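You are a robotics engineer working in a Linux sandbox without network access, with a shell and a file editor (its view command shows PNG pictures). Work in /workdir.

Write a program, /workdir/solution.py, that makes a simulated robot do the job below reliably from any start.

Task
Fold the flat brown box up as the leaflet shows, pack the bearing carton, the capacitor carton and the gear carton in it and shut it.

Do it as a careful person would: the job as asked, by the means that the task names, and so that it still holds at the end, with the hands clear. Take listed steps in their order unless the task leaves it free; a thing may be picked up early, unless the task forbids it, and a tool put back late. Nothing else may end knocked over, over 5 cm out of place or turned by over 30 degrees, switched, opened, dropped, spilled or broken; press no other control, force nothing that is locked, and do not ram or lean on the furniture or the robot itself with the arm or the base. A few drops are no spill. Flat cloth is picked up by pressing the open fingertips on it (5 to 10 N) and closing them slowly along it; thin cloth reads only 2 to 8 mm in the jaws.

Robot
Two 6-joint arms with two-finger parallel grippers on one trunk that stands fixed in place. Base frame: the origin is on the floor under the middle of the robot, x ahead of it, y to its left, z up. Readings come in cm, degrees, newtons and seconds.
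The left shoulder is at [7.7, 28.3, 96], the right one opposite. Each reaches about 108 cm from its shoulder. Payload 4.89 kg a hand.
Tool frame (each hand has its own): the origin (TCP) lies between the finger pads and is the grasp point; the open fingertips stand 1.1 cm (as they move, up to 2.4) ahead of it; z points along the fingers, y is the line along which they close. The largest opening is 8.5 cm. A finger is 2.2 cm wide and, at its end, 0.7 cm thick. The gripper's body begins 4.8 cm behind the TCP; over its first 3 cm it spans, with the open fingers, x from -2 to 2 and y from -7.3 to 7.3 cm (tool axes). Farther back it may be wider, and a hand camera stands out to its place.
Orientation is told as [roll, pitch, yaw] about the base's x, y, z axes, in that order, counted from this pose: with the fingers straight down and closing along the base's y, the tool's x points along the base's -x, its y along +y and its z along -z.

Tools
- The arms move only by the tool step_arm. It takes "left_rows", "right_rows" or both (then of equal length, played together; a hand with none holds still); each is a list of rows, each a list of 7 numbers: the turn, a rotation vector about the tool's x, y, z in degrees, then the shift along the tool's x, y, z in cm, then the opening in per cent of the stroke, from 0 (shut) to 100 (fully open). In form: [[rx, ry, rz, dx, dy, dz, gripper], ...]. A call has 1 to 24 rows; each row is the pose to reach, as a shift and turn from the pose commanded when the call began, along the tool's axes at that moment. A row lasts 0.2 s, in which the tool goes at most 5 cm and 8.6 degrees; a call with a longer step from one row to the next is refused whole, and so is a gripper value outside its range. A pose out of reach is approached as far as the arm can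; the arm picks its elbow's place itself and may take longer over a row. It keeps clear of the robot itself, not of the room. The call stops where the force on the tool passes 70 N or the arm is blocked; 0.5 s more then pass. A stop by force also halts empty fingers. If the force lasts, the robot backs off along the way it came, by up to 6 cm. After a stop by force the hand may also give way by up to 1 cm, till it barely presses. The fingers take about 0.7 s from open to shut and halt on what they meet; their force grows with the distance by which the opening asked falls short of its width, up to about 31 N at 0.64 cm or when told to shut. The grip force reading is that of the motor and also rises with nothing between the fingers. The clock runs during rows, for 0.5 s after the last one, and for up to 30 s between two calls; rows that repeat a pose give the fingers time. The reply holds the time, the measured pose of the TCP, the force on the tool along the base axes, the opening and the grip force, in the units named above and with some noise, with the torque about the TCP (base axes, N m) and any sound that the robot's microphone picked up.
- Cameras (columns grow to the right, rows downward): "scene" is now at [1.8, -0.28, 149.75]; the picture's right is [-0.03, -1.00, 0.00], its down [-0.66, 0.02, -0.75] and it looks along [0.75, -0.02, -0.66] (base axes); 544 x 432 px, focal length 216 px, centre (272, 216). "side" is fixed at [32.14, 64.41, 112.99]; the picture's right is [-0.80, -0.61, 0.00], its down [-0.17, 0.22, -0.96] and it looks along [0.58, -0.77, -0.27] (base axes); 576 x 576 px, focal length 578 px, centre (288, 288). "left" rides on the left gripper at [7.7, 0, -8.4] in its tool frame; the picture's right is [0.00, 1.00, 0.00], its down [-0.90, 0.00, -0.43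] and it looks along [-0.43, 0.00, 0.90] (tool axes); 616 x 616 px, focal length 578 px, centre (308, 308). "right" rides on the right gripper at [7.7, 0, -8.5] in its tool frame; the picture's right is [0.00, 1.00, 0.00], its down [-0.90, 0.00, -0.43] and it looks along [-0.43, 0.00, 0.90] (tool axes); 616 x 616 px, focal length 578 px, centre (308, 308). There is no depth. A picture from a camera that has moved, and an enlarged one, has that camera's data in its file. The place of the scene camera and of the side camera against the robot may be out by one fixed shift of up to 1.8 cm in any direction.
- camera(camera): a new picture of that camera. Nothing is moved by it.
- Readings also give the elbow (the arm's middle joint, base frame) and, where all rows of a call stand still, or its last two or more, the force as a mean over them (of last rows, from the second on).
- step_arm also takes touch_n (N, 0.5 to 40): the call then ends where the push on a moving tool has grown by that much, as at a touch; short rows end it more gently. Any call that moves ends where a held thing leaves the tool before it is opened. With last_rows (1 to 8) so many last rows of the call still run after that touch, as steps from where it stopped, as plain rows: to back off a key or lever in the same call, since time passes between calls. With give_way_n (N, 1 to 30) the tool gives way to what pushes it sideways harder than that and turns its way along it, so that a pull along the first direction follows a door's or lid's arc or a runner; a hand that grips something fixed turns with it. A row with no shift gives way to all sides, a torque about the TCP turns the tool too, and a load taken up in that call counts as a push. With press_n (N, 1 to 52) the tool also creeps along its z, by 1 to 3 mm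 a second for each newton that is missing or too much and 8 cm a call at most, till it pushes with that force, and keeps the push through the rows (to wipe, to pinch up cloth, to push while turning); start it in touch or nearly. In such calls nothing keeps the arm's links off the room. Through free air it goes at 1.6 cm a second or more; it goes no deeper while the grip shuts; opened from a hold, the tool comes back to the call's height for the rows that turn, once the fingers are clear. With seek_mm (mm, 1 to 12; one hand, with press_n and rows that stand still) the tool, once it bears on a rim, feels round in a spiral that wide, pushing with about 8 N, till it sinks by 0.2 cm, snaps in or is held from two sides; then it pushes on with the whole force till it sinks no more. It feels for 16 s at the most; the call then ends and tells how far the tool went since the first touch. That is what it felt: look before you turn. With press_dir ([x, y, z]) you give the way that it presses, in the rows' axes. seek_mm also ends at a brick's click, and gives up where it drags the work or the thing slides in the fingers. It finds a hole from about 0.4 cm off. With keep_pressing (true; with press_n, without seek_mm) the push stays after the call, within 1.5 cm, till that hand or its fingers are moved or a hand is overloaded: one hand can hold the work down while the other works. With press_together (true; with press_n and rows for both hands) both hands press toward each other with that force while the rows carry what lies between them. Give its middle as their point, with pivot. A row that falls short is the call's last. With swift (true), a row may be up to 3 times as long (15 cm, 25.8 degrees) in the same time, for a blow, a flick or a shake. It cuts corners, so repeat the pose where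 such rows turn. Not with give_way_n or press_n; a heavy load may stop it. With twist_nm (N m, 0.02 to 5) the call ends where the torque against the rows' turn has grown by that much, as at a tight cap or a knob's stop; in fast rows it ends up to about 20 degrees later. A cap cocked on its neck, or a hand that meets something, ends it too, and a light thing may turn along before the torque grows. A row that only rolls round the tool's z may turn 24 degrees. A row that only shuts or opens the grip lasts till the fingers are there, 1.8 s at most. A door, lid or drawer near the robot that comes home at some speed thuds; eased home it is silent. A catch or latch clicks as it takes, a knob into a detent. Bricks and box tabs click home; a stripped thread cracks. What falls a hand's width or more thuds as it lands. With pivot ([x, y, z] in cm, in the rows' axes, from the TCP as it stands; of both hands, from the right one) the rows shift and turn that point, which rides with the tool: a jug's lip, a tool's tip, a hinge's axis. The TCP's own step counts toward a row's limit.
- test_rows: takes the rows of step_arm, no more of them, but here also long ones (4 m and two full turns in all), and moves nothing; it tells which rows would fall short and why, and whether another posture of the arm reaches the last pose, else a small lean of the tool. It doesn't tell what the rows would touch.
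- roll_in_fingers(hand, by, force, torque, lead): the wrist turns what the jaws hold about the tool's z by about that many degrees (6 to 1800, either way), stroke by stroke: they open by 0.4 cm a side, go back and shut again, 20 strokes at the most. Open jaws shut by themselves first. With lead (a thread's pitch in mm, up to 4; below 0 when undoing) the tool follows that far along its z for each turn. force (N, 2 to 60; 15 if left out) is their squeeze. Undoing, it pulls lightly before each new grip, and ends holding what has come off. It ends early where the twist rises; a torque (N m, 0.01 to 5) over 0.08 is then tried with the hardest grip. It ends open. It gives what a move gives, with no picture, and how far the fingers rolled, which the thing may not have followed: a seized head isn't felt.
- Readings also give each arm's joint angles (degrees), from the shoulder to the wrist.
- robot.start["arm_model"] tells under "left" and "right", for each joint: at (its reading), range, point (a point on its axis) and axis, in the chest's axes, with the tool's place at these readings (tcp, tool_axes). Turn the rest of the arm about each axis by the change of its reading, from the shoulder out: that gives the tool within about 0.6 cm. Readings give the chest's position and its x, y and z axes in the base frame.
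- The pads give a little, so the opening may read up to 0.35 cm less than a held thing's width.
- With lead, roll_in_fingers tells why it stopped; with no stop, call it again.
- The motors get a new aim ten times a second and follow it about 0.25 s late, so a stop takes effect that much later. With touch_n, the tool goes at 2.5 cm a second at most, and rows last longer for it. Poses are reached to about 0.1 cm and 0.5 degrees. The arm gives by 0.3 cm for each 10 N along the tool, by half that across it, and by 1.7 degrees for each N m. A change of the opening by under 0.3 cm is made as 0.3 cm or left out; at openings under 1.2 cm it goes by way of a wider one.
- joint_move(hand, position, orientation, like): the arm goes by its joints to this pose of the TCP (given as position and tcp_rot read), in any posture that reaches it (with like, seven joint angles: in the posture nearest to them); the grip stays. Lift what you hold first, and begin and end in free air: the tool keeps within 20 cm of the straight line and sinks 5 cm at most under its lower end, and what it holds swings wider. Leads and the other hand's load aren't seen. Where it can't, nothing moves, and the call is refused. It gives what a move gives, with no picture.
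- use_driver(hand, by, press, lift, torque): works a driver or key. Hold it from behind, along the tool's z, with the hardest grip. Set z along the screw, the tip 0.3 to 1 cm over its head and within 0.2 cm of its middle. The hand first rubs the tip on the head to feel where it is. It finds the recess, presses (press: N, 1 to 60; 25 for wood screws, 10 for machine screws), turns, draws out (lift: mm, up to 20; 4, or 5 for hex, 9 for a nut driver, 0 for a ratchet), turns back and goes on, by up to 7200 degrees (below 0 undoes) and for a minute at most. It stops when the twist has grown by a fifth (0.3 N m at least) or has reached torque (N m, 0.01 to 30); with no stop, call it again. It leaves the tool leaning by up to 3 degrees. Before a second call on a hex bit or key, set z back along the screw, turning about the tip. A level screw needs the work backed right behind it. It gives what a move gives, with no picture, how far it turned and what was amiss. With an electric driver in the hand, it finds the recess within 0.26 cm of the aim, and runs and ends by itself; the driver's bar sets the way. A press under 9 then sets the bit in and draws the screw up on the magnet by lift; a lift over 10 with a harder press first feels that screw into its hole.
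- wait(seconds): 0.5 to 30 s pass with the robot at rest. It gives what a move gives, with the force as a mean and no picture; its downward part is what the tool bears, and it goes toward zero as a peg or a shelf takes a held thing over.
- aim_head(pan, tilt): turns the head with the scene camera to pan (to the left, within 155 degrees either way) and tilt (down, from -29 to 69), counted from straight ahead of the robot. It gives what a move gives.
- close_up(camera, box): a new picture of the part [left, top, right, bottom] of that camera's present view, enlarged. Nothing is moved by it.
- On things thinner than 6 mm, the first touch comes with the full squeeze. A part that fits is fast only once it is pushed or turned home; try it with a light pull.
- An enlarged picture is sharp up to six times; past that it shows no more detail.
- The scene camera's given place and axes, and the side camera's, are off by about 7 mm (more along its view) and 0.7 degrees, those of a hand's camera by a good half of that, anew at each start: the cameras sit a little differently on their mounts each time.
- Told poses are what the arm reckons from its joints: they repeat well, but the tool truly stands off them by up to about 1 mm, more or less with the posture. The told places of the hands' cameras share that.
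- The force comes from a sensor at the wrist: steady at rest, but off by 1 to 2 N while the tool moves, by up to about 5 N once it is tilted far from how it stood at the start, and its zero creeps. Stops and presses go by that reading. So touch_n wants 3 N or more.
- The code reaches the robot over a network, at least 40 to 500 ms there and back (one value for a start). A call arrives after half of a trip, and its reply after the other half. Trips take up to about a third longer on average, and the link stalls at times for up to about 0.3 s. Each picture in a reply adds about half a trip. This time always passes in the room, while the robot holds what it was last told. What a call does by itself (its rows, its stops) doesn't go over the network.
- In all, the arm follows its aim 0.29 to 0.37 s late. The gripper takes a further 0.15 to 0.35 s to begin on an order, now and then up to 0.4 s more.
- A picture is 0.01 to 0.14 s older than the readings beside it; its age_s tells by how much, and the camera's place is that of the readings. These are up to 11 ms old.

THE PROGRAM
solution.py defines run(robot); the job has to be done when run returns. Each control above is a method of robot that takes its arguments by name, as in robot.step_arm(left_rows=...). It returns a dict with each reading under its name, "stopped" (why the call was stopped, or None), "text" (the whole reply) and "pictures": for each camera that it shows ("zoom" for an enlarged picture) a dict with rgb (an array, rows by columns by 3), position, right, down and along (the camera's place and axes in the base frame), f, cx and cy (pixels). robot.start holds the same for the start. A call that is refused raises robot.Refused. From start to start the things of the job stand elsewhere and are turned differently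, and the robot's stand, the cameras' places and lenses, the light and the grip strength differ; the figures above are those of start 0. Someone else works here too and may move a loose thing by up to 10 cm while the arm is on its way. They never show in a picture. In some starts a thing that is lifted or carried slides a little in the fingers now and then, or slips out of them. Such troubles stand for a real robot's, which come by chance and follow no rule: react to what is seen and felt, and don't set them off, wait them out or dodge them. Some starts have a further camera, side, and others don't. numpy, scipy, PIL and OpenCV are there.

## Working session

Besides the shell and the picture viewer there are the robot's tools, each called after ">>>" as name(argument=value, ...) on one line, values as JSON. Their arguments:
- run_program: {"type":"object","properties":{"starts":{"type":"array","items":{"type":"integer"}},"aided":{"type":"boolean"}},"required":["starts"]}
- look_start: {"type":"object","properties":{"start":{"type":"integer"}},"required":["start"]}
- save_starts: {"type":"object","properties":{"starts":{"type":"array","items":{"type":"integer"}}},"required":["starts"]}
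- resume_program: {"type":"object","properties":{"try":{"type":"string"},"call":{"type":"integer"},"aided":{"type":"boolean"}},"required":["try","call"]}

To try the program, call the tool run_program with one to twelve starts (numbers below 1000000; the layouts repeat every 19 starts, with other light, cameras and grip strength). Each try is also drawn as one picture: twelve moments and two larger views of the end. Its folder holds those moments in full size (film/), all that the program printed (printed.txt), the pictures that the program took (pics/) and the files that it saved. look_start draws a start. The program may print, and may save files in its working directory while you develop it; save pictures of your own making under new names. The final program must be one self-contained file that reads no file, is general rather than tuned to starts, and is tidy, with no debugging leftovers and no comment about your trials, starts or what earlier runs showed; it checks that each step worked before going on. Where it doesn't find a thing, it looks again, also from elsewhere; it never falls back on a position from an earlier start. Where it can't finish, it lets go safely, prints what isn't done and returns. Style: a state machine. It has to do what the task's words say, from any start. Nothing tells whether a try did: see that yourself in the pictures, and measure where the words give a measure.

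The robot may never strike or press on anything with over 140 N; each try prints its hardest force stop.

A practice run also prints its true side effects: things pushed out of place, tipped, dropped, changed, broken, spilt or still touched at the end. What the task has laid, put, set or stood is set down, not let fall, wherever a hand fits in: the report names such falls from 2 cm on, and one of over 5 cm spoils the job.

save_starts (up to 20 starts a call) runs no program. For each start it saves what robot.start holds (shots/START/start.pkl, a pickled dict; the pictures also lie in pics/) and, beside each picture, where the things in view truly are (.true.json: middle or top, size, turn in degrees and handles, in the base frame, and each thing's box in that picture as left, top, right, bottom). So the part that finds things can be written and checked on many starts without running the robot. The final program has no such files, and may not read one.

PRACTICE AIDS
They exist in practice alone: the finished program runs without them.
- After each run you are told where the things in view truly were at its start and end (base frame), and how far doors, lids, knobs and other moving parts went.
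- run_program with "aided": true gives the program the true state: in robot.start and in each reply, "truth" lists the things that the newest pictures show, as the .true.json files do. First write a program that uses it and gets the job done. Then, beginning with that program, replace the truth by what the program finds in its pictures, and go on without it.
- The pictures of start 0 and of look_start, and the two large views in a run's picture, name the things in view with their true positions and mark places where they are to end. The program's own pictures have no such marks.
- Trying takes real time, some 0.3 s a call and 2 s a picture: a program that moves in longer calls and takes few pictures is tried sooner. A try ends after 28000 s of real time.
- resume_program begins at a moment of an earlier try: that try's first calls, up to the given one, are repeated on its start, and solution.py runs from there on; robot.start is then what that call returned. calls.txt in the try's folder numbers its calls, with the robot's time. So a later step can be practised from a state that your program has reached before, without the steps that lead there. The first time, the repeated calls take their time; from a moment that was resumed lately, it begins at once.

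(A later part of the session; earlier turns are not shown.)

```bash
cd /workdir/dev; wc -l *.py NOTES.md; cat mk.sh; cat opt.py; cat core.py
```

```text
   269 core.py
    10 d1.py
    32 d2.py
    88 devarms.py
    56 deveyes.py
    17 e1.py
    18 e2.py
    19 e3.py
    30 e4.py
    31 e5.py
    16 evalall.py
    57 evalrun.py
   197 eyes.py
   220 eyes2.py
   280 fold.py
   538 job.py
    70 lib.py
   129 model.py
    15 mont.py
     1 opt.py
    48 plan.py
    29 reach.py
    13 rect.py
     7 t1.py
    15 t2.py
    16 t3.py
    27 NOTES.md
  2248 total
#!/bin/bash
cd /workdir/dev; cat "$@" > /workdir/solution.py; python3 -m py_compile /workdir/solution.py
OPT.update(state='lock_front_wall', held='floor', stop='fold_back_ears', visits=1); PEEK[0]='side'
"""Folds the flat mailer box, packs three cartons in it and shuts it.

Box frame: the origin is on the bench under the middle of the box's floor, u runs across the
blank (away from the robot), v along it (from the lid to the front wall), z up. Lengths in cm.
"""
from contextlib import suppress

import numpy as np
import cv2
from scipy.optimize import least_squares
from scipy.spatial.transform import Rotation

HANDS = LEFT, RIGHT = "left", "right"
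STROKE = 8.5
U, V, Z = np.eye(3)


class Trouble(Exception):
    """A step did not work and cannot be made good."""


# ---------------------------------------------------------------- geometry

def vec(*values):
    return np.array(values, float)


def unit(a):
    return a / np.linalg.norm(a)


def turn(axis, degrees):
    return Rotation.from_rotvec(np.radians(degrees) * unit(axis)).as_matrix()


def sin(degrees):
    return np.sin(np.radians(degrees))


def cos(degrees):
    return np.cos(np.radians(degrees))


def steps(first, last, size):
    return np.linspace(first, last, int(np.ceil(abs(last - first) / size)) + 1)


UPRIGHT = np.diag([-1.0, 1.0, -1.0])  # tool axes with the fingers straight down


def attitude(yaw=0.0, lean=0.0, toward=V):
    """Tool axes: fingers down, turned by yaw, then the wrist leant toward a level direction."""
    return turn(np.cross(Z, toward), lean) @ turn(Z, yaw) @ UPRIGHT


def tip_reach(gap):
    """How far the fingertips stand ahead of the TCP at this opening."""
    return float(np.interp(gap, [0, 2.5, 4, 5.1, 6.5, 7.5, 8.5], [2.33, 2.32, 2.18, 1.99, 1.68, 1.38, 1.02]))


class Pose:
    """A place and axes, and for a hand the opening of its fingers."""

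    def __init__(self, place, axes, gap=0.0):
        self.place, self.axes, self.gap = np.array(place, float), axes, gap

    def __matmul__(self, other):
        if isinstance(other, Pose):
            return Pose(self @ other.place, self.axes @ other.axes, other.gap)
        return np.asarray(other) @ self.axes.T + self.place

    def inverse(self):
        return Pose(-self.axes.T @ self.place, self.axes.T)

    def moved(self, shift):
        return Pose(self.place + shift, self.axes, self.gap)

    def drawn_back(self, by):
        return self.moved(-by * self.axes[:, 2])

    def opened(self, gap):
        return Pose(self.place, self.axes, gap)

    def toward(self, goal, count):
        """So many poses in even steps from this one to goal."""
        spin = Rotation.from_matrix(self.axes.T @ goal.axes).as_rotvec()
        return [Pose(self.place + share * (goal.place - self.place),
                     self.axes @ Rotation.from_rotvec(share * spin).as_matrix(), goal.gap)
                for share in np.arange(1, count + 1) / count]

    def angle_to(self, other):
        return np.degrees(Rotation.from_matrix(self.axes.T @ other.axes).magnitude())

    @property
    def yaw(self):
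        return np.degrees(np.arctan2(self.axes[1, 0], self.axes[0, 0]))

    @property
    def tip(self):
        return self @ vec(0, 0, tip_reach(self.gap))


ORIGIN = Pose(vec(0, 0, 0), np.eye(3))


def level_pose(x, y, z, yaw):
    return Pose([x, y, z], turn(Z, yaw))


def tip_at(point, axes, gap=0.0, finger=0):
    """The hand's pose that brings the middle of the fingertips, or one pad's end, to a point."""
    return Pose(point - axes @ vec(0, finger * gap / 2, tip_reach(gap)), axes, gap)


def tip_against(point, axes, push):
    """The pose in which the shut fingers' leading corner, seen along push, is at a point."""
    along = axes.T @ push
    corner = np.clip(along[:2] / 0.15, -1, 1) * vec(1.05, 0.6)
    return tip_at(point - axes[:, :2] @ corner, axes)


# ---------------------------------------------------------------- arms

WRIST = 24.2  # from the TCP back to the middle of the wrist


class Arms:
    """Moves the hands through poses in the base frame and keeps track of what was commanded."""

    def __init__(self, robot):
        self.robot = robot
        self.reading = robot.start
        self.model = robot.start["arm_model"]
        self.chest = Pose(robot.start["chest position"], np.array(robot.start["chest axes"]).T)
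        self.aim = {hand: self.measured(hand) for hand in HANDS}

    def measured(self, hand):
        axes = Rotation.from_euler("xyz", self.reading[hand + "_tcp_rot"], degrees=True).as_matrix()
        gap = min(STROKE, self.reading[hand + "_finger_gap"])
        return Pose(self.reading[hand + "_position"], axes @ UPRIGHT, gap)

    def force(self, hand):
        return np.array(self.reading.get(hand + "_mean force", self.reading[hand + "_wrist_force"]))

    def joint_angles(self, hand):
        return np.array(self.reading[hand + "_joint angles"])

    def chain(self, hand, angles):
        """A point and the direction of each joint's axis, and the tool's pose, at these joint angles."""
        model, pose, joints, axes = self.model[hand], self.chest, [], []
        for at, point, axis, angle in zip(model["at"], np.array(model["point"]), np.array(model["axis"]), angles):
            joints.append(pose @ point)
            axes.append(pose.axes @ axis)
            if axis.any():
                spin = turn(axis, angle - at)
                pose = pose @ Pose(point - spin @ point, spin)
        return np.array(joints), np.array(axes), pose @ Pose(model["tcp"], np.array(model["tool_axes"]).T)

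    def posture(self, hand, goal):
        """Joint angles that reach the goal with the elbow still a little bent, or None."""
        low, high = np.array(self.model[hand]["range"]).T
        low[3] += 11
        angles = self.joint_angles(hand)
        for _ in range(30):
            joints, axes, tool = self.chain(hand, angles)
            miss = np.append(goal.place - tool.place, 20 * Rotation.from_matrix(goal.axes @ tool.axes.T).as_rotvec())
            if np.linalg.norm(miss) < 0.05:
                return angles
            rates = np.hstack([np.cross(axes, tool.place - joints), 20 * axes]).T
            step = np.degrees(np.linalg.lstsq(rates, miss, rcond=None)[0])
            angles = np.clip(angles + step * min(1, 15 / np.abs(step).max()), low, high)
        return None

    def balls(self, hand, angles, gap):
        """The arm's outline as balls, one row of x, y, z and radius for each."""
        joints, _, tool = self.chain(hand, angles)
        balls = [(tool @ vec(0, side * (gap / 2 + out), z), radius) for side in (-1, 1)
                 for out, z, radius in ((0.3, 1.3, 1.3), (0.5, -0.7, 1.4), (1.3, -3, 2.0))]
        balls += [(tool @ vec(0, side * 5, -6.3), 2.3) for side in (-1, 1)]
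        balls += [(tool @ vec(0, 0, z), 4.3) for z in (-8, -12, -16, -20, -24, -27)]
        balls += [(tool @ vec(8.2, 0, -9.6), 2.2), (tool @ vec(5.5, 0, -13), 1.5)]
        wrist = tool @ vec(0, 0, -WRIST)
        for start, end, radius in ((wrist, wrist + 1.3 * (joints[5] - wrist), 4.3), (joints[5], joints[4], 4.3),
                                   (joints[4], joints[3], 5.0), (joints[3], joints[1], 7.0)):
            balls += [(point, radius) for point in np.linspace(start, end, int(np.linalg.norm(end - start) / 3) + 2)]
        return np.array([[*point, radius] for point, radius in balls])

    def _path(self, hand, poses, pace, swing):
        path, last = [], self.aim[hand]
        for pose in poses:
            rows = max(np.linalg.norm(pose.place - last.place) / pace, last.angle_to(pose) / swing, 0.01)
            path += last.toward(pose, int(np.ceil(rows)))
            last = pose
        return path

    def _rows(self, hand, path):
        back = self.aim[hand].inverse()
        rows = []
        for pose in path:
            step = back @ pose
            spin = Rotation.from_matrix(step.axes).as_rotvec(degrees=True)
            rows.append([*spin.tolist(), *step.place.tolist(), float(np.clip(100 * pose.gap / STROKE, 0, 100))])
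        return rows

    def _stopped_at(self, hand, path):
        """After a stop the commanded pose lies on the path, as far along as the tool got."""
        here = self.measured(hand)
        best, least = here.opened(self.aim[hand].gap), 0.5
        for start, end in zip([self.aim[hand]] + path, path):
            line = end.place - start.place
            share = np.clip((here.place - start.place) @ line / max(line @ line, 1e-9), 0, 1)
            place = start.place + share * line
            if np.linalg.norm(place - here.place) < least:
                spin = Rotation.from_matrix(start.axes.T @ end.axes).as_rotvec()
                best = Pose(place, start.axes @ Rotation.from_rotvec(spin * share).as_matrix(), end.gap)
                least = np.linalg.norm(place - here.place)
        return best

    def move(self, plans, pace=3.5, swing=8.0, **options):
        """Plays a list of poses for each hand in plans. Tells why it was stopped, or None."""
        paths = {hand: self._path(hand, poses, pace, swing) for hand, poses in plans.items()}
        count = max(map(len, paths.values()))
        for path in paths.values():
            path += [path[-1]] * (count - len(path))
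        size = int(np.ceil(count / np.ceil(count / 24)))
        for first in range(0, count, size):
            parts = {hand: path[first:first + size] for hand, path in paths.items()}
            rows = {hand + "_rows": self._rows(hand, part) for hand, part in parts.items()}
            self.reading = self.robot.step_arm(**rows, **options)
            stopped = self.reading["stopped"]
            self.note(plans, options)  #DEV
            for hand, part in parts.items():
                self.aim[hand] = self._stopped_at(hand, part) if stopped else part[-1]
            if stopped:
                return stopped
        return None

    def go(self, hand, *poses, **options):
        stopped = self.move({hand: list(poses)}, **options)
        if stopped:
            raise Trouble(f"the {hand} arm was stopped ({stopped})")

    def fly(self, plans, **options):
        """Moves one hand or both to poses in free air, where the readings tell what is commanded."""
        stopped = self.move(plans, **options)
        if stopped:
            raise Trouble(f"the arms were stopped ({stopped})")
        for hand in plans:
            here, aim = self.measured(hand), self.aim[hand]
            self.aim[hand] = Pose(here.place if np.linalg.norm(here.place - aim.place) > 0.2 else aim.place,
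                                  here.axes if here.angle_to(aim) > 0.7 else aim.axes, aim.gap)

    def feel(self, hand, shift, force=3.0, pace=0.12):
        """Moves by shift at the most, until the hand meets something. Tells whether it did."""
        return bool(self.move({hand: [self.aim[hand].moved(shift)]}, pace=pace, touch_n=force))

    def press(self, hand, force, *poses):
        """Presses straight down, on the spot or through the poses, and goes on pressing after the call."""
        aim = self.aim[hand]
        self.go(hand, *(poses or [aim] * 8), pace=0.6, swing=3.0, press_n=force, keep_pressing=True,
                press_dir=(-aim.axes.T @ Z).tolist())

    def grip(self, hand, gap):
        """Sets the opening and tells how wide the fingers then stand."""
        self.move({hand: [self.aim[hand].opened(gap)]})
        return self.measured(hand).gap

    def wait(self, seconds):
        self.reading = self.robot.wait(seconds=seconds)
```

```bash
cd /workdir/dev; cat model.py; cat eyes.py
```

```text
# ---------------------------------------------------------------- the blank

CARD = 0.3
HALF = CARD / 2
NEAR, FAR = -1, 1
NAME = {NEAR: "near", FAR: "far"}


def across(root, end, root_half, end_half):
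    """The outline of a panel that hangs on a crease across the blank."""
    return [(-root_half, root), (root_half, root), (end_half, end), (-end_half, end)]


class Panel:
    """A convex piece of the flat blank. Its outline begins with the crease that it hangs on."""

    def __init__(self, parent, outline, side=FAR):
        corners = np.array([(side * u, v, 0.0) for u, v in outline])
        if np.cross(corners[1] - corners[0], corners[2] - corners[1])[2] < 0:
            corners = np.roll(corners[::-1], 2, axis=0)
        self.parent, self.corners = parent, corners
        spans = np.roll(corners, -1, axis=0) - corners
        self.runs = spans / np.linalg.norm(spans, axis=1, keepdims=True)
        self.outward = np.cross(self.runs, Z)
        self.depth = ((corners[0] - corners) @ self.outward[0]).max()
        counts = np.maximum(1, (np.linalg.norm(spans, axis=1) / 0.7).astype(int))
        self.edge = np.repeat(np.arange(len(corners)), counts)
        shares = np.concatenate([(np.arange(count) + 0.5) / count for count in counts])
        self.rim = corners[self.edge] + shares[:, None] * spans[self.edge]

    def folded(self, angle):
        spin = turn(self.runs[0], angle)
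        return Pose(self.corners[0] - spin @ self.corners[0], spin)

    def holds(self, points, margin=0.0):
        return (points @ self.outward.T < (self.corners * self.outward).sum(axis=1) + margin).all(axis=1)

    def on_crease(self, points):
        offsets = points - self.corners[0]
        along = offsets @ self.runs[0]
        return (np.abs(offsets @ self.outward[0]) < 0.1) & (along > 0) & (along < (self.corners[1] - self.corners[0]) @ self.runs[0])


PANELS = {
    "floor": Panel(None, across(-8.15, 8.15, 8.65, 8.65)),
    "front wall": Panel("floor", across(8.15, 12.95, 8.75, 8.75)),
    "wall top": Panel("front wall", across(12.95, 13.64, 8.35, 8.35)),
    "inner wall": Panel("wall top", across(13.64, 18.2, 8.35, 8.05)),
    "back wall": Panel("floor", across(-8.15, -12.97, 8.6, 8.6)),
    "lid": Panel("back wall", across(-12.97, -28.26, 8.25, 8.25)),
    "flap": Panel("lid", across(-28.26, -32.3, 7.7, 6.45)),
}
for which, word in NAME.items():
    PANELS.update({
        f"{word} side": Panel("floor", [(8.65, -7.85), (8.65, 7.85), (13.45, 7.85), (13.45, -7.85)], which),
        f"{word} front ear": Panel(f"{word} side", [(8.95, 7.82), (13.25, 7.82), (13.25, 11.8), (12.2, 13.75), (8.95, 13.75)], which),
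        f"{word} back ear": Panel(f"{word} side", [(8.95, -7.82), (13.25, -7.82), (13.25, -11.35), (12.2, -13.3), (8.95, -13.3)], which),
        f"{word} wing": Panel("lid", [(8.2, -27.62), (8.2, -13.57), (8.9, -13.72), (9.65, -14.17), (10.5, -15.07),
                                      (11.4, -16.37), (12.25, -17.97), (12.25, -26.02)], which),
        f"{word} tab": Panel("inner wall", [(3.1, 18.2), (6.3, 18.2), (6.3, 18.5), (3.1, 18.5)], which),
    })


CARTONS = {"bearing": vec(4.4, 4.4, 2.4), "capacitor": vec(3.4, 5.8, 2.6), "gear": vec(4.0, 5.2, 2.2)}


def panel_poses(box, angles):
    """Where each panel's middle plane is. The inner wall's angle counts both creases of the wall's top."""
    roll = angles.get("inner wall", 0.0)
    top = max(roll / 4, roll - 90)
    angles = {**angles, "wall top": top, "inner wall": roll - top}
    poses = {"floor": box @ ORIGIN.moved(HALF * Z)}
    for name, panel in PANELS.items():
        if panel.parent:
            poses[name] = poses[panel.parent] @ panel.folded(angles.get(name, 0.0))
    return poses


class Crease:
    """A crease seen end on: a point of it, its panel's length, and the panel's way at 0 and 90 degrees."""

    def __init__(self, point, length, out, up=Z):
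        self.point, self.length, self.out, self.up = point, length, out, up

    @classmethod
    def of(cls, name, angles, u=0.0, v=0.0):
        """The crease that a panel hangs on, in the box frame, next to the flat blank's point u, v."""
        panel = PANELS[name]
        parent = panel_poses(ORIGIN, angles)[panel.parent]
        root, run = panel.corners[0], panel.runs[0]
        return cls(parent @ (root + (vec(u, v, 0) - root) @ run * run), panel.depth,
                   parent.axes @ -panel.outward[0], parent.axes @ Z)

    def along(self, angle):
        return cos(angle) * self.out + sin(angle) * self.up

    def ahead(self, angle):
        """The direction in which the panel moves as it is folded."""
        return self.along(angle + 90)

    def back(self, angle, radius):
        """A point on the panel's outer face."""
        return self.point + radius * self.along(angle) - HALF * self.ahead(angle)

    def tip_on(self, angle, radius, axes):
        """The hand's pose with its shut fingertips on the panel's outer face."""
        return tip_against(self.back(angle, radius), axes, self.ahead(angle))

    def pushing(self, angle):
        """The pose in which upright shut fingers hold the panel of a level crease at this angle."""
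        if angle > 90:
            return self.tip_on(angle, self.length - 1.4, UPRIGHT)
        corner = self.back(angle, self.length) - 1.4 * Z - 0.55 * cos(angle) ** 2 * self.out
        return tip_against(np.maximum(corner, [-np.inf, -np.inf, CARD]), UPRIGHT, -self.out)


CUBE = np.array([(u, v, z) for u in (-0.5, 0.5) for v in (-0.5, 0.5) for z in (0, 1)])
RANGES = {"front wall": (0, 92), "inner wall": (0, 186), "back wall": (0, 92), "lid": (-10, 98), "flap": (0, 105),
          **{f"{word} {part}": span for word in NAME.values()
             for part, span in (("side", (0, 100)), ("front ear", (-30, 110)), ("back ear", (-30, 110)), ("wing", (0, 110)))}}


class Carton:
    """Where a carton's underside is, and its width, length and height as it lies."""

    def __init__(self, pose, size):
        self.pose, self.size = pose, size


# ---------------------------------------------------------------- pictures

def band(values, low, high, soft):
    """1 between low and high, fading to 0 over soft beyond them."""
    return np.clip(np.minimum(values - low, high - values) / soft + 1, 0, 1)


def likeness(colour, stuff):
    """How well colours (logarithms of red, green and blue) suit the card or a carton's print, from 0 to 1."""
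    red, green, blue = np.moveaxis(colour, -1, 0)
    if stuff == "card":
        return band(green - red, -0.30, -0.13, 0.07) * band(blue - red, -0.72, -0.37, 0.15) * band(red, 3.6, 9, 0.3)
    if stuff == "bearing":
        return band(blue - red, 0.4, 9, 0.2) * band(blue - green, 0.15, 9, 0.1)
    if stuff == "capacitor":
        return band(green - red, 0.22, 9, 0.12) * band(green - blue, 0.17, 9, 0.1)
    return band(green - red, -0.8, -0.4, 0.1) * band(blue - red, -9, -1.1, 0.2) * band(red, 5.05, 9, 0.25)


class View:
    """A picture, the place where its camera is told to be, and the arms' outline at that time."""

    def __init__(self, camera, picture, balls, tint):
        self.camera = camera
        self.told = Pose(picture["position"], np.column_stack([picture[key] for key in ("right", "down", "along")]))
        self.pose = self.told
        self.focal, self.centre = picture["f"], vec(picture["cx"], picture["cy"]) - 0.5
        self.colour = np.log(cv2.GaussianBlur(np.float32(picture["rgb"]), (0, 0), 0.7) + 6) - np.float32(tint)
        self.balls = balls[np.linalg.norm(balls[:, :3] - self.told.place, axis=1) > balls[:, 3] + 0.5]

    def mounted(self, error):
        """Corrects the camera's pose by a shift and a rotation vector in its own axes."""
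        self.pose = self.told @ Pose(error[:3], Rotation.from_rotvec(error[3:], degrees=True).as_matrix())
        return self

    def pixels(self, points):
        local = (points - self.pose.place) @ self.pose.axes
        return self.centre + self.focal * local[..., :2] / np.maximum(local[..., 2:], 0.1)

    def colour_at(self, pixels):
        grid = np.float32(pixels).reshape(len(pixels), -1, 2)
        return cv2.remap(self.colour, grid, None, cv2.INTER_LINEAR, borderMode=cv2.BORDER_REPLICATE).reshape(*pixels.shape[:-1], 3)

    def shows(self, points):
        """Which points lie in the picture and not behind an arm."""
        pixels, rays, balls = self.pixels(points), points - self.pose.place, self.balls[:, :3] - self.pose.place
        inside = ((pixels > 3) & (pixels < np.array(self.colour.shape[1::-1]) - 4)).all(axis=-1)
        length = np.linalg.norm(rays, axis=-1, keepdims=True)
        along = rays / length @ balls.T
        behind = ((balls ** 2).sum(axis=1) - along ** 2 < self.balls[:, 3] ** 2) & (along > 0) & (along < length)
        return inside & ~behind.any(axis=-1)


class Map:
    """What a view shows of a level plane round a point: for each cell, its likeness to a stuff."""

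    def __init__(self, view, stuff, middle, half, grain):
        self.eye, self.grain = view.pose.place, grain
        x, y = (np.arange(middle[k] - half, middle[k] + half, grain) for k in (0, 1))
        self.cells = np.stack([*np.meshgrid(x, y, indexing="ij"), np.full((len(x), len(y)), middle[2])], axis=-1)
        self.seen = np.array([view.shows(row) for row in self.cells])
        self.colour = view.colour_at(view.pixels(self.cells))
        self.likeness = np.float32(likeness(self.colour, stuff) * self.seen)

    def silhouette(self, figure, state, left_out=()):
        """The cells that a figure covers, as the camera sees it."""
        cover, first = np.zeros(self.seen.shape, np.uint8), self.cells[0, 0]
        for name, pose in figure.poses(state).items():
            if name not in left_out:
                rays = pose @ figure.panels[name].corners - self.eye
                corners = self.eye + rays * (first[2] - self.eye[2]) / np.minimum(rays[:, 2:], -1)
                cv2.fillConvexPoly(cover, np.int32(16 * (corners - first)[:, 1::-1] / self.grain), 1, shift=4)
        return cover

    def score(self, figure, state, left_out=()):
        """Counts against a state what it covers of other colours; for a whole figure, what it covers of its own counts for it."""
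        worth = self.likeness * (1 if left_out else 2) - self.seen
        return (worth * self.silhouette(figure, state, left_out)).sum() * self.grain ** 2

    def locate(self, figure, state, yaws):
        """Slides the figure's silhouette over the map at each turn. Tells how well it fits at best, and that state."""
        worth, best = np.float32(np.where(self.seen, 2 * self.likeness - 1, -0.1)), (-np.inf, state)
        for yaw in yaws:
            trial = vec(*state[:3], yaw, *state[4:])
            cover = self.silhouette(figure, trial)
            pattern = 2.0 * cover - cv2.dilate(cover, np.ones((7, 7), np.uint8))
            left, top, width, height = cv2.boundingRect(np.uint8(pattern != 0))
            pattern = np.float32(pattern[top:top + height, left:left + width])
            match = cv2.matchTemplate(worth, pattern, cv2.TM_CCORR) / np.abs(pattern).sum()
            if match.max() > best[0]:
                trial[:2] += self.grain * (np.unravel_index(match.argmax(), match.shape) - vec(top, left))
                best = match.max(), trial
        return best


class Figure:
    """A thing of flat parts. Its state is x, y, z and yaw, followed by the angles of its creases."""

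    def __init__(self, stuff, panels, thickness, poses):
        self.stuff, self.panels, self.thickness, self.poses = stuff, panels, thickness, poses

    @classmethod
    def box(cls):
        return cls("card", PANELS, CARD, lambda state: panel_poses(level_pose(*state[:4]), dict(zip(RANGES, state[4:]))))

    @classmethod
    def carton(cls, name, size):
        faces = {"top": (ORIGIN.moved(size[2] * Z), size[0], size[1])}
        for yaw in (0, 90, 180, 270):
            width, depth = size[:2] if yaw % 180 == 0 else size[1::-1]
            faces[yaw] = level_pose(0, 0, 0, yaw) @ Pose([0, -depth / 2, size[2] / 2], turn(U, 90)), width, size[2]
        panels = {key: Panel(None, across(-b / 2, b / 2, a / 2, a / 2)) for key, (_, a, b) in faces.items()}
        return cls(name, panels, 0.0, lambda state: {key: level_pose(*state) @ face[0] for key, face in faces.items()})


class Edges:
    """The rim points of a figure that a view should show, and the edges that the picture has near them."""

    def __init__(self, view, figure, state, reach, left_out=()):
        self.view = view
        poses = {name: pose for name, pose in figure.poses(state).items() if name not in left_out}
        self.parts, self.local, points, runs, outward, through = self._rims(figure, poses)
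        seen = view.shows(points) & ~self._hidden(figure, poses, points)
        at = view.pixels(points)
        self.scale = view.focal / ((points - view.pose.place) @ view.pose.axes[:, 2])
        run, out, through = ((view.pixels(points + 0.01 * way) - at) / (0.01 * self.scale[:, None])
                             for way in (runs, outward, through))
        length = np.linalg.norm(run, axis=1)
        normal = run[:, ::-1] * (1, -1) / length[:, None]
        facing = (normal * out).sum(axis=1)
        normal *= np.where(facing < 0, -1, 1)[:, None]
        seen &= length > 0.3
        self.parts, self.local, self.scale, self.normal = self.parts[seen], self.local[seen], self.scale[seen], normal[seen]
        self.strength, self.found = np.zeros(0), at[seen]
        if seen.any():
            cut = (through * normal).sum(axis=1) * figure.thickness
            self._search(figure.stuff, run[seen], cut[seen], np.abs(facing[seen]), reach)

    def _rims(self, figure, poses):
        """Rim points on the faces turned to the camera. Of creases, only those that stand out as a ridge."""
        sides = {name: np.sign((self.view.pose.place - pose @ figure.panels[name].corners[0]) @ pose.axes[:, 2])
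                 for name, pose in poses.items()}
        rims = []
        for name, pose in poses.items():
            panel, normal, side = figure.panels[name], pose.axes[:, 2], sides[name]
            keep = np.ones(len(panel.rim), bool)
            for other in poses:
                if name == figure.panels[other].parent or other == panel.parent:
                    if side > 0 or (sides[other] < 0 and poses[other].axes[:, 2] @ normal > cos(30)):
                        keep &= ~(panel if other == panel.parent else figure.panels[other]).on_crease(panel.rim)
            local, edge = panel.rim[keep] + side * figure.thickness / 2 * Z, panel.edge[keep]
            rims.append((np.full(len(local), name, object), local, pose @ local, panel.runs[edge] @ pose.axes.T,
                         panel.outward[edge] @ pose.axes.T, np.tile(-side * normal, (len(local), 1))))
        return map(np.concatenate, zip(*rims))

    def _hidden(self, figure, poses, points):
        hidden = np.zeros(len(points), bool)
        for name, pose in poses.items():
            eye, local = (self.view.pose.place - pose.place) @ pose.axes, (points - pose.place) @ pose.axes
            beyond = (local[:, 2] * np.sign(eye[2]) < -0.05) & (self.parts != name)
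            share = local[beyond, 2:] / (local[beyond, 2:] - eye[2])
            hidden[beyond] |= figure.panels[name].holds(local[beyond] + share * (eye - local[beyond]), figure.thickness / 2)
        return hidden

    def _search(self, stuff, run, cut, facing, reach):
        """Seeks the strongest edge across each rim point; a cut face that shows adds a second edge behind it."""
        grain, span, inner = 0.05, 2, 8
        count = int(reach / grain)
        offsets = grain * np.arange(-count - inner, count + inner + 1)
        across_rim = self.found[:, None] + (self.scale[:, None] * self.normal)[:, None] * offsets[:, None]
        along_rim = (self.scale[:, None] * run)[:, None] * np.linspace(-0.3, 0.3, 5)[:, None]
        colour = self.view.colour_at(across_rim[:, :, None] + along_rim[:, None]).mean(axis=2)
        contrast = np.sqrt(((np.roll(colour, span, axis=1) - np.roll(colour, -span, axis=1)) ** 2).mean(axis=2))
        rows, places = np.arange(len(run))[:, None], np.arange(inner, inner + 2 * count + 1)
        behind = np.round(np.maximum(cut, 0) / grain).astype(int)[:, None]
        strength = (np.sqrt(contrast[:, places]) + np.sqrt(contrast[rows, places + behind])) ** 2 / 4
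        within = np.where((facing < 0.12) & (cut > 0), -3, np.clip(facing * 2 / grain, 3, 5)).astype(int)[:, None]
        strength *= 0.1 + 0.9 * likeness(colour[rows, places - within], stuff)
        best = np.argmax(strength * np.exp(-0.7 * (offsets[places] / reach) ** 2), axis=1)
        self.strength = strength[rows[:, 0], best]
        self.found = across_rim[rows[:, 0], places[best]]

    def score(self):
        """Above zero for each rim point that has an edge by it, below for each that has none. An edge counts once."""
        apart = (self.found[:, None] - self.found) / self.scale[:, None, None]
        beside = np.abs((apart * self.normal[:, None]).sum(axis=2)) < 0.2
        sharing = (beside * np.maximum(0, 1 - np.linalg.norm(apart, axis=2) / 0.7)).sum(axis=1)
        return np.clip(0.4 * np.log(self.strength / 0.07 + 0.01), -0.6, 0.6) / sharing

    def misses(self, poses):
        """How far each edge that was found lies from its rim point, in cm."""
        points = np.empty_like(self.local)
        for name in set(self.parts):
            points[self.parts == name] = poses[name] @ self.local[self.parts == name]
        return ((self.view.pixels(points) - self.found) * self.normal).sum(axis=1) / self.scale
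```

```bash
cd /workdir/dev; cat eyes2.py
```

```text
# ---------------------------------------------------------------- eyes

BOX = Figure.box()
FLAT = np.zeros(len(RANGES))
YAWS = range(-45, 46, 3)
CARD_COLOUR = vec(0, -0.2, -0.52)
MOUNT_ERRORS = {"scene": vec(1.2, 1.2, 1.4, 0.6, 0.6, 0.6), **{hand: vec(0.3, 0.3, 0.4, 0.35, 0.35, 0.35) for hand in HANDS}}


def state_of(pose, angles=None):
    return vec(*pose.place, pose.yaw, *([angles[name] for name in RANGES] if angles else []))


def family(names):
    """These panels and all that hang on them."""
    found = set(names)
    for name, panel in PANELS.items():
        if panel.parent in found:
            found.add(name)
    return found


class Eyes:
    """Takes pictures and fits the box and the cartons to them."""

    def __init__(self, robot, arms):
        self.robot, self.arms = robot, arms
        self.mounts = {camera: np.zeros(6) for camera in MOUNT_ERRORS}
        self.tints = {camera: np.zeros(3) for camera in MOUNT_ERRORS}
        self.survey = []
        self.overview = None

    # ------------------------------------------------------------ taking pictures

    def _view(self, camera, picture):
        balls = np.vstack([self.arms.balls(hand, self.arms.joint_angles(hand), self.arms.measured(hand).gap) for hand in HANDS])
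        return View(camera, picture, balls, self.tints[camera]).mounted(self.mounts[camera])

    def view(self, camera):
        return self._view(camera, self.robot.camera(camera=camera)["pictures"][camera])

    def face(self, point):
        """Turns the head to a point."""
        way = point - self.view("scene").pose.place
        self.robot.aim_head(pan=float(np.degrees(np.arctan2(way[1], way[0]))),
                            tilt=float(np.degrees(np.arctan2(-way[2], np.linalg.norm(way[:2])))))
        self.overview = self.view("scene")

    def close_up(self, point, half):
        """The scene camera's picture of all within half of a point, as far as it is in its view."""
        whole = self.overview
        size = np.array(whole.colour.shape[1::-1])
        span = size * min(0.5, whole.focal * half / ((point - whole.pose.place) @ whole.pose.axes[:, 2]) / size[0])
        middle = np.clip(whole.pixels(point), span, size - span)
        box = [*(middle - span).astype(int).tolist(), *(middle + span).astype(int).tolist()]
        return self._view("scene", self.robot.close_up(camera="scene", box=box)["pictures"]["zoom"])

    # ------------------------------------------------------------ fitting

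    def fit(self, figure, state, spread, views, reaches, left_out=(), cameras=()):
        """Moves a state, and the mounts of the named cameras, till the figure's rims lie on the pictures' edges."""
        start = np.concatenate([state, *[np.zeros(6) for _ in cameras]])
        scale = np.concatenate([spread, *[MOUNT_ERRORS[camera] for camera in cameras]])
        free = np.flatnonzero(scale)
        values = np.concatenate([state, *[self.mounts[camera] for camera in cameras]])

        def take(values):
            self.mounts.update(zip(cameras, values[len(state):].reshape(-1, 6)))
            for view in views if cameras else ():
                view.mounted(self.mounts[view.camera])
            return values[:len(state)]

        def misses(values):
            poses = figure.poses(take(values))
            return np.concatenate([some.misses(poses) for some in edges])

        for reach in reaches:
            edges = [Edges(view, figure, take(values), reach, left_out) for view in views]
            miss, weight = misses(values), np.tanh(np.concatenate([some.strength for some in edges]) / 0.2) ** 2 / 0.3 ** 2
            rates = np.array([misses(values + 0.01 * scale * np.eye(len(values))[k]) - miss for k in free]).T / 0.01
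            step = np.zeros(len(free))
            for width in np.geomspace(reach, max(0.06, reach / 5), 6):
                trust = rates.T * weight / (1 + ((miss + rates @ step) / width) ** 2)
                step = -np.linalg.solve(trust @ rates + np.eye(len(free)), trust @ miss + (values - start)[free] / scale[free])
            values[free] += step * scale[free]
        return take(values)

    @staticmethod
    def scores(figure, state, views, reach=0.15, left_out=()):
        """The part and the score of each rim point in view."""
        edges = [Edges(view, figure, state, reach, left_out) for view in views]
        return np.concatenate([some.parts for some in edges]), np.concatenate([some.score() for some in edges])

    def rating(self, state, views, maps, left_out=()):
        """How well a state of the box agrees with the pictures, by its edges and by its silhouette."""
        return (self.scores(BOX, state, views, 0.25, left_out)[1].sum()
                + sum(plan.score(BOX, state, left_out) for plan in maps))

    def unfold(self, state, views, maps, unsure):
        """Tries the unsure creases through their ranges, from the floor outward, keeping the likeliest few states."""
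        names = [name for name in PANELS if name in unsure]
        states = [state]
        for done, name in enumerate(names, 1):
            left_out, scored = family(names[done:]), []
            index = 4 + list(RANGES).index(name)
            for known in states:
                trials = [vec(*known[:index], angle, *known[index + 1:])
                          for angle in steps(*RANGES[name], 1.5 if name in ("back wall", "lid") else 3)]
                sums = [self.rating(trial, views, maps, left_out) - 0.02 * abs(trial[index] - state[index]) for trial in trials]
                scored += [(total, trial) for k, (total, trial) in enumerate(zip(sums, trials))
                           if total == max(sums[max(0, k - 2):k + 3])]
            states = [trial for _, trial in sorted(scored, key=lambda pair: -pair[0])[:3]]
        return states

    # ------------------------------------------------------------ the box

    def find_blank(self):
        """Looks for the flat blank ahead, and then to either side."""
        for y in (0, 45, -45):
            self.face(vec(70, y, 76))
            view = self.close_up(vec(70, y, 76), 60)
            match, state = max((Map(view, "card", vec(70, y, z), 62, 0.6).locate(BOX, vec(70, y, z, 0, *FLAT), YAWS)
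                                for z in range(64, 90, 4)), key=lambda found: found[0])
            print('     locate', match, state[:4])  #DEV
            if match > 0.5:
                return level_pose(*self.fit(BOX, state, vec(3, 3, 3, 4, *FLAT), [view], (2, 1.2, 0.6, 0.4))[:4])
        raise Trouble("the blank is nowhere to be seen")

    def calibrate(self, views, box):
        """Fits the flat blank and the cameras' mounts to pictures from several sides."""
        self.survey = views
        state = self.fit(BOX, vec(*state_of(box), *FLAT), vec(3, 3, 3, 3, *FLAT), views,
                         (3, 2, 1.2, 0.8, 0.5, 0.3, 0.2, 0.2), cameras=list(self.mounts))
        quality = [self.scores(BOX, state, [view])[1].mean() for view in views]
        print('     calibrated', state[:4], np.array(quality), self.mounts)  #DEV
        if min(quality) < 0.1:
            self.mounts = {camera: np.zeros(6) for camera in MOUNT_ERRORS}
            raise Trouble("the pictures of the blank do not agree")
        self.surveyed = state
        spots = level_pose(*state[:4]) @ np.array([(u, v, CARD) for u in range(-7, 8, 2) for v in range(-30, 18, 2)])
        for camera in self.tints:
            colour = np.median(np.vstack([view.colour_at(view.pixels(spots[view.shows(spots)]))
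                                          for view in views if view.camera == camera]), axis=0)
            self.tints[camera] += colour - colour[0] - CARD_COLOUR
        return level_pose(*state[:4])

    def settle(self, box, height):
        """Fits the survey's pictures anew to the bench's height as it was felt. Tells the box's corrected pose."""
        was = self.surveyed
        spread = vec(3, 3, 0.02, 3, *FLAT)
        self.surveyed = self.fit(BOX, vec(*was[:2], height, *was[3:]), spread, self.survey, (0.5, 0.3, 0.2), cameras=list(self.mounts))
        print('     settled', self.surveyed[:4], self.mounts)  #DEV
        return level_pose(*(state_of(box) + (self.surveyed - was)[:4]))

    def measure(self, hand, box, angles, unsure):
        """Where the box is and how its creases stand, by the scene camera and a hand's."""
        views = [self.close_up(box @ vec(0, -7, 2), 30), self.view(hand)]
        lying = vec(1.5, 1.5, 0, 3, *FLAT)
        bending = vec(0.5, 0.5, 0, 1, *np.full(len(RANGES), 4.0))
        loose = family(unsure)
        state = self.fit(BOX, state_of(box, angles), lying, views, (1.2, 0.6, 0.3), loose)
        quality = self.scores(BOX, state, views, 0.2, loose)[1].mean()
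        if quality < 0.15:
            views[0] = self.close_up(box @ vec(0, -7, 2), 45)
            match, state = Map(views[0], "card", state, 55, 0.5).locate(BOX, state, YAWS)
            print('     locate', match, state[:4])  #DEV
            if match < 0.3:
                raise Trouble("the box is not where it was")
            state = self.fit(BOX, state, lying, views, (1.5, 0.8, 0.5, 0.3), loose)
        maps = [Map(view, "card", state[:3] - 7 * V, 34, 0.34) for view in views]
        for _ in range(2):
            fits = [self.fit(BOX, trial, bending, views, (0.4, 0.2)) for trial in self.unfold(state, views, maps, unsure)]
            state = max(fits, key=lambda trial: self.rating(trial, views, maps))
            parts, scores = self.scores(BOX, state, views, 0.2)
            unsure = {name for name in RANGES if name not in unsure and scores[parts == name].sum() < -2.5}
            self.report = quality, scores.mean(), unsure, views, state  #DEV
            if not unsure:
                break
        return level_pose(*state[:4]), dict(zip(RANGES, state[4:]))

    def find_bench_edge(self, box):
        """How far ahead the bench begins: where its top, followed toward the robot, changes its shade."""
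        plan = Map(self.survey[0].mounted(self.mounts["scene"]), "card", box @ vec(0, -7, 0), 34, 0.5)
        bare = plan.seen & (cv2.dilate(plan.likeness, np.ones((3, 3))) < 0.3)
        for row in range(len(bare) // 2, 3, -1):
            columns = bare[row - 3:row + 4].all(axis=0)
            if columns.sum() > 10:
                nearer, farther = (np.median(plan.colour[first:first + 3, columns], axis=0) for first in (row - 3, row + 1))
                if np.abs(np.median(farther - nearer, axis=0)).max() > 0.2:
                    return plan.cells[row, 0, 0] - 0.7
        return box.place[0] - 12

    # ------------------------------------------------------------ the cartons

    def find_carton(self, name, view, middle, half, nearest):
        """The carton within half of a point and no nearer than that, on whichever face it lies, or None."""
        def map_round(point, half, grain):
            plan = Map(view, name, point, half, grain)
            plan.likeness = cv2.morphologyEx(plan.likeness, cv2.MORPH_CLOSE, np.ones((int(1 / grain),) * 2))
            plan.likeness[plan.cells[..., 0] < nearest] = 0
            return plan

        match, rough = map_round(middle, half, 0.33).locate(Figure.carton(name, CARTONS[name]), vec(*middle, 0), range(-90, 90, 15))
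        plan, fits = map_round(rough[:3], 9, 0.2), []
        for turns in range(3):
            size = np.roll(CARTONS[name], turns)
            size[:2].sort()
            figure = Figure.carton(name, size)
            state = self.fit(figure, plan.locate(figure, rough, range(-90, 90, 6))[1], vec(1, 1, 0.3, 8), [view], (0.7, 0.4, 0.25, 0.2))
            parts, scores = self.scores(figure, state, [view])
            outlined = (scores[parts == "top"] > 0).sum() / len(figure.panels["top"].rim)
            fits.append((scores.sum() + plan.score(figure, state) + 3 * (turns == 0), outlined, state, size))
        _, outlined, state, size = max(fits, key=lambda fit: fit[0])
        self.report = match, [round(fit[0], 1) for fit in fits], outlined, state, size  #DEV
        if match < 0.35 or outlined < 0.7:
            return None
        symmetry = 90 if size[0] == size[1] else 180
        return Carton(level_pose(*state[:3], (state[3] + symmetry / 2) % symmetry - symmetry / 2), size)
```

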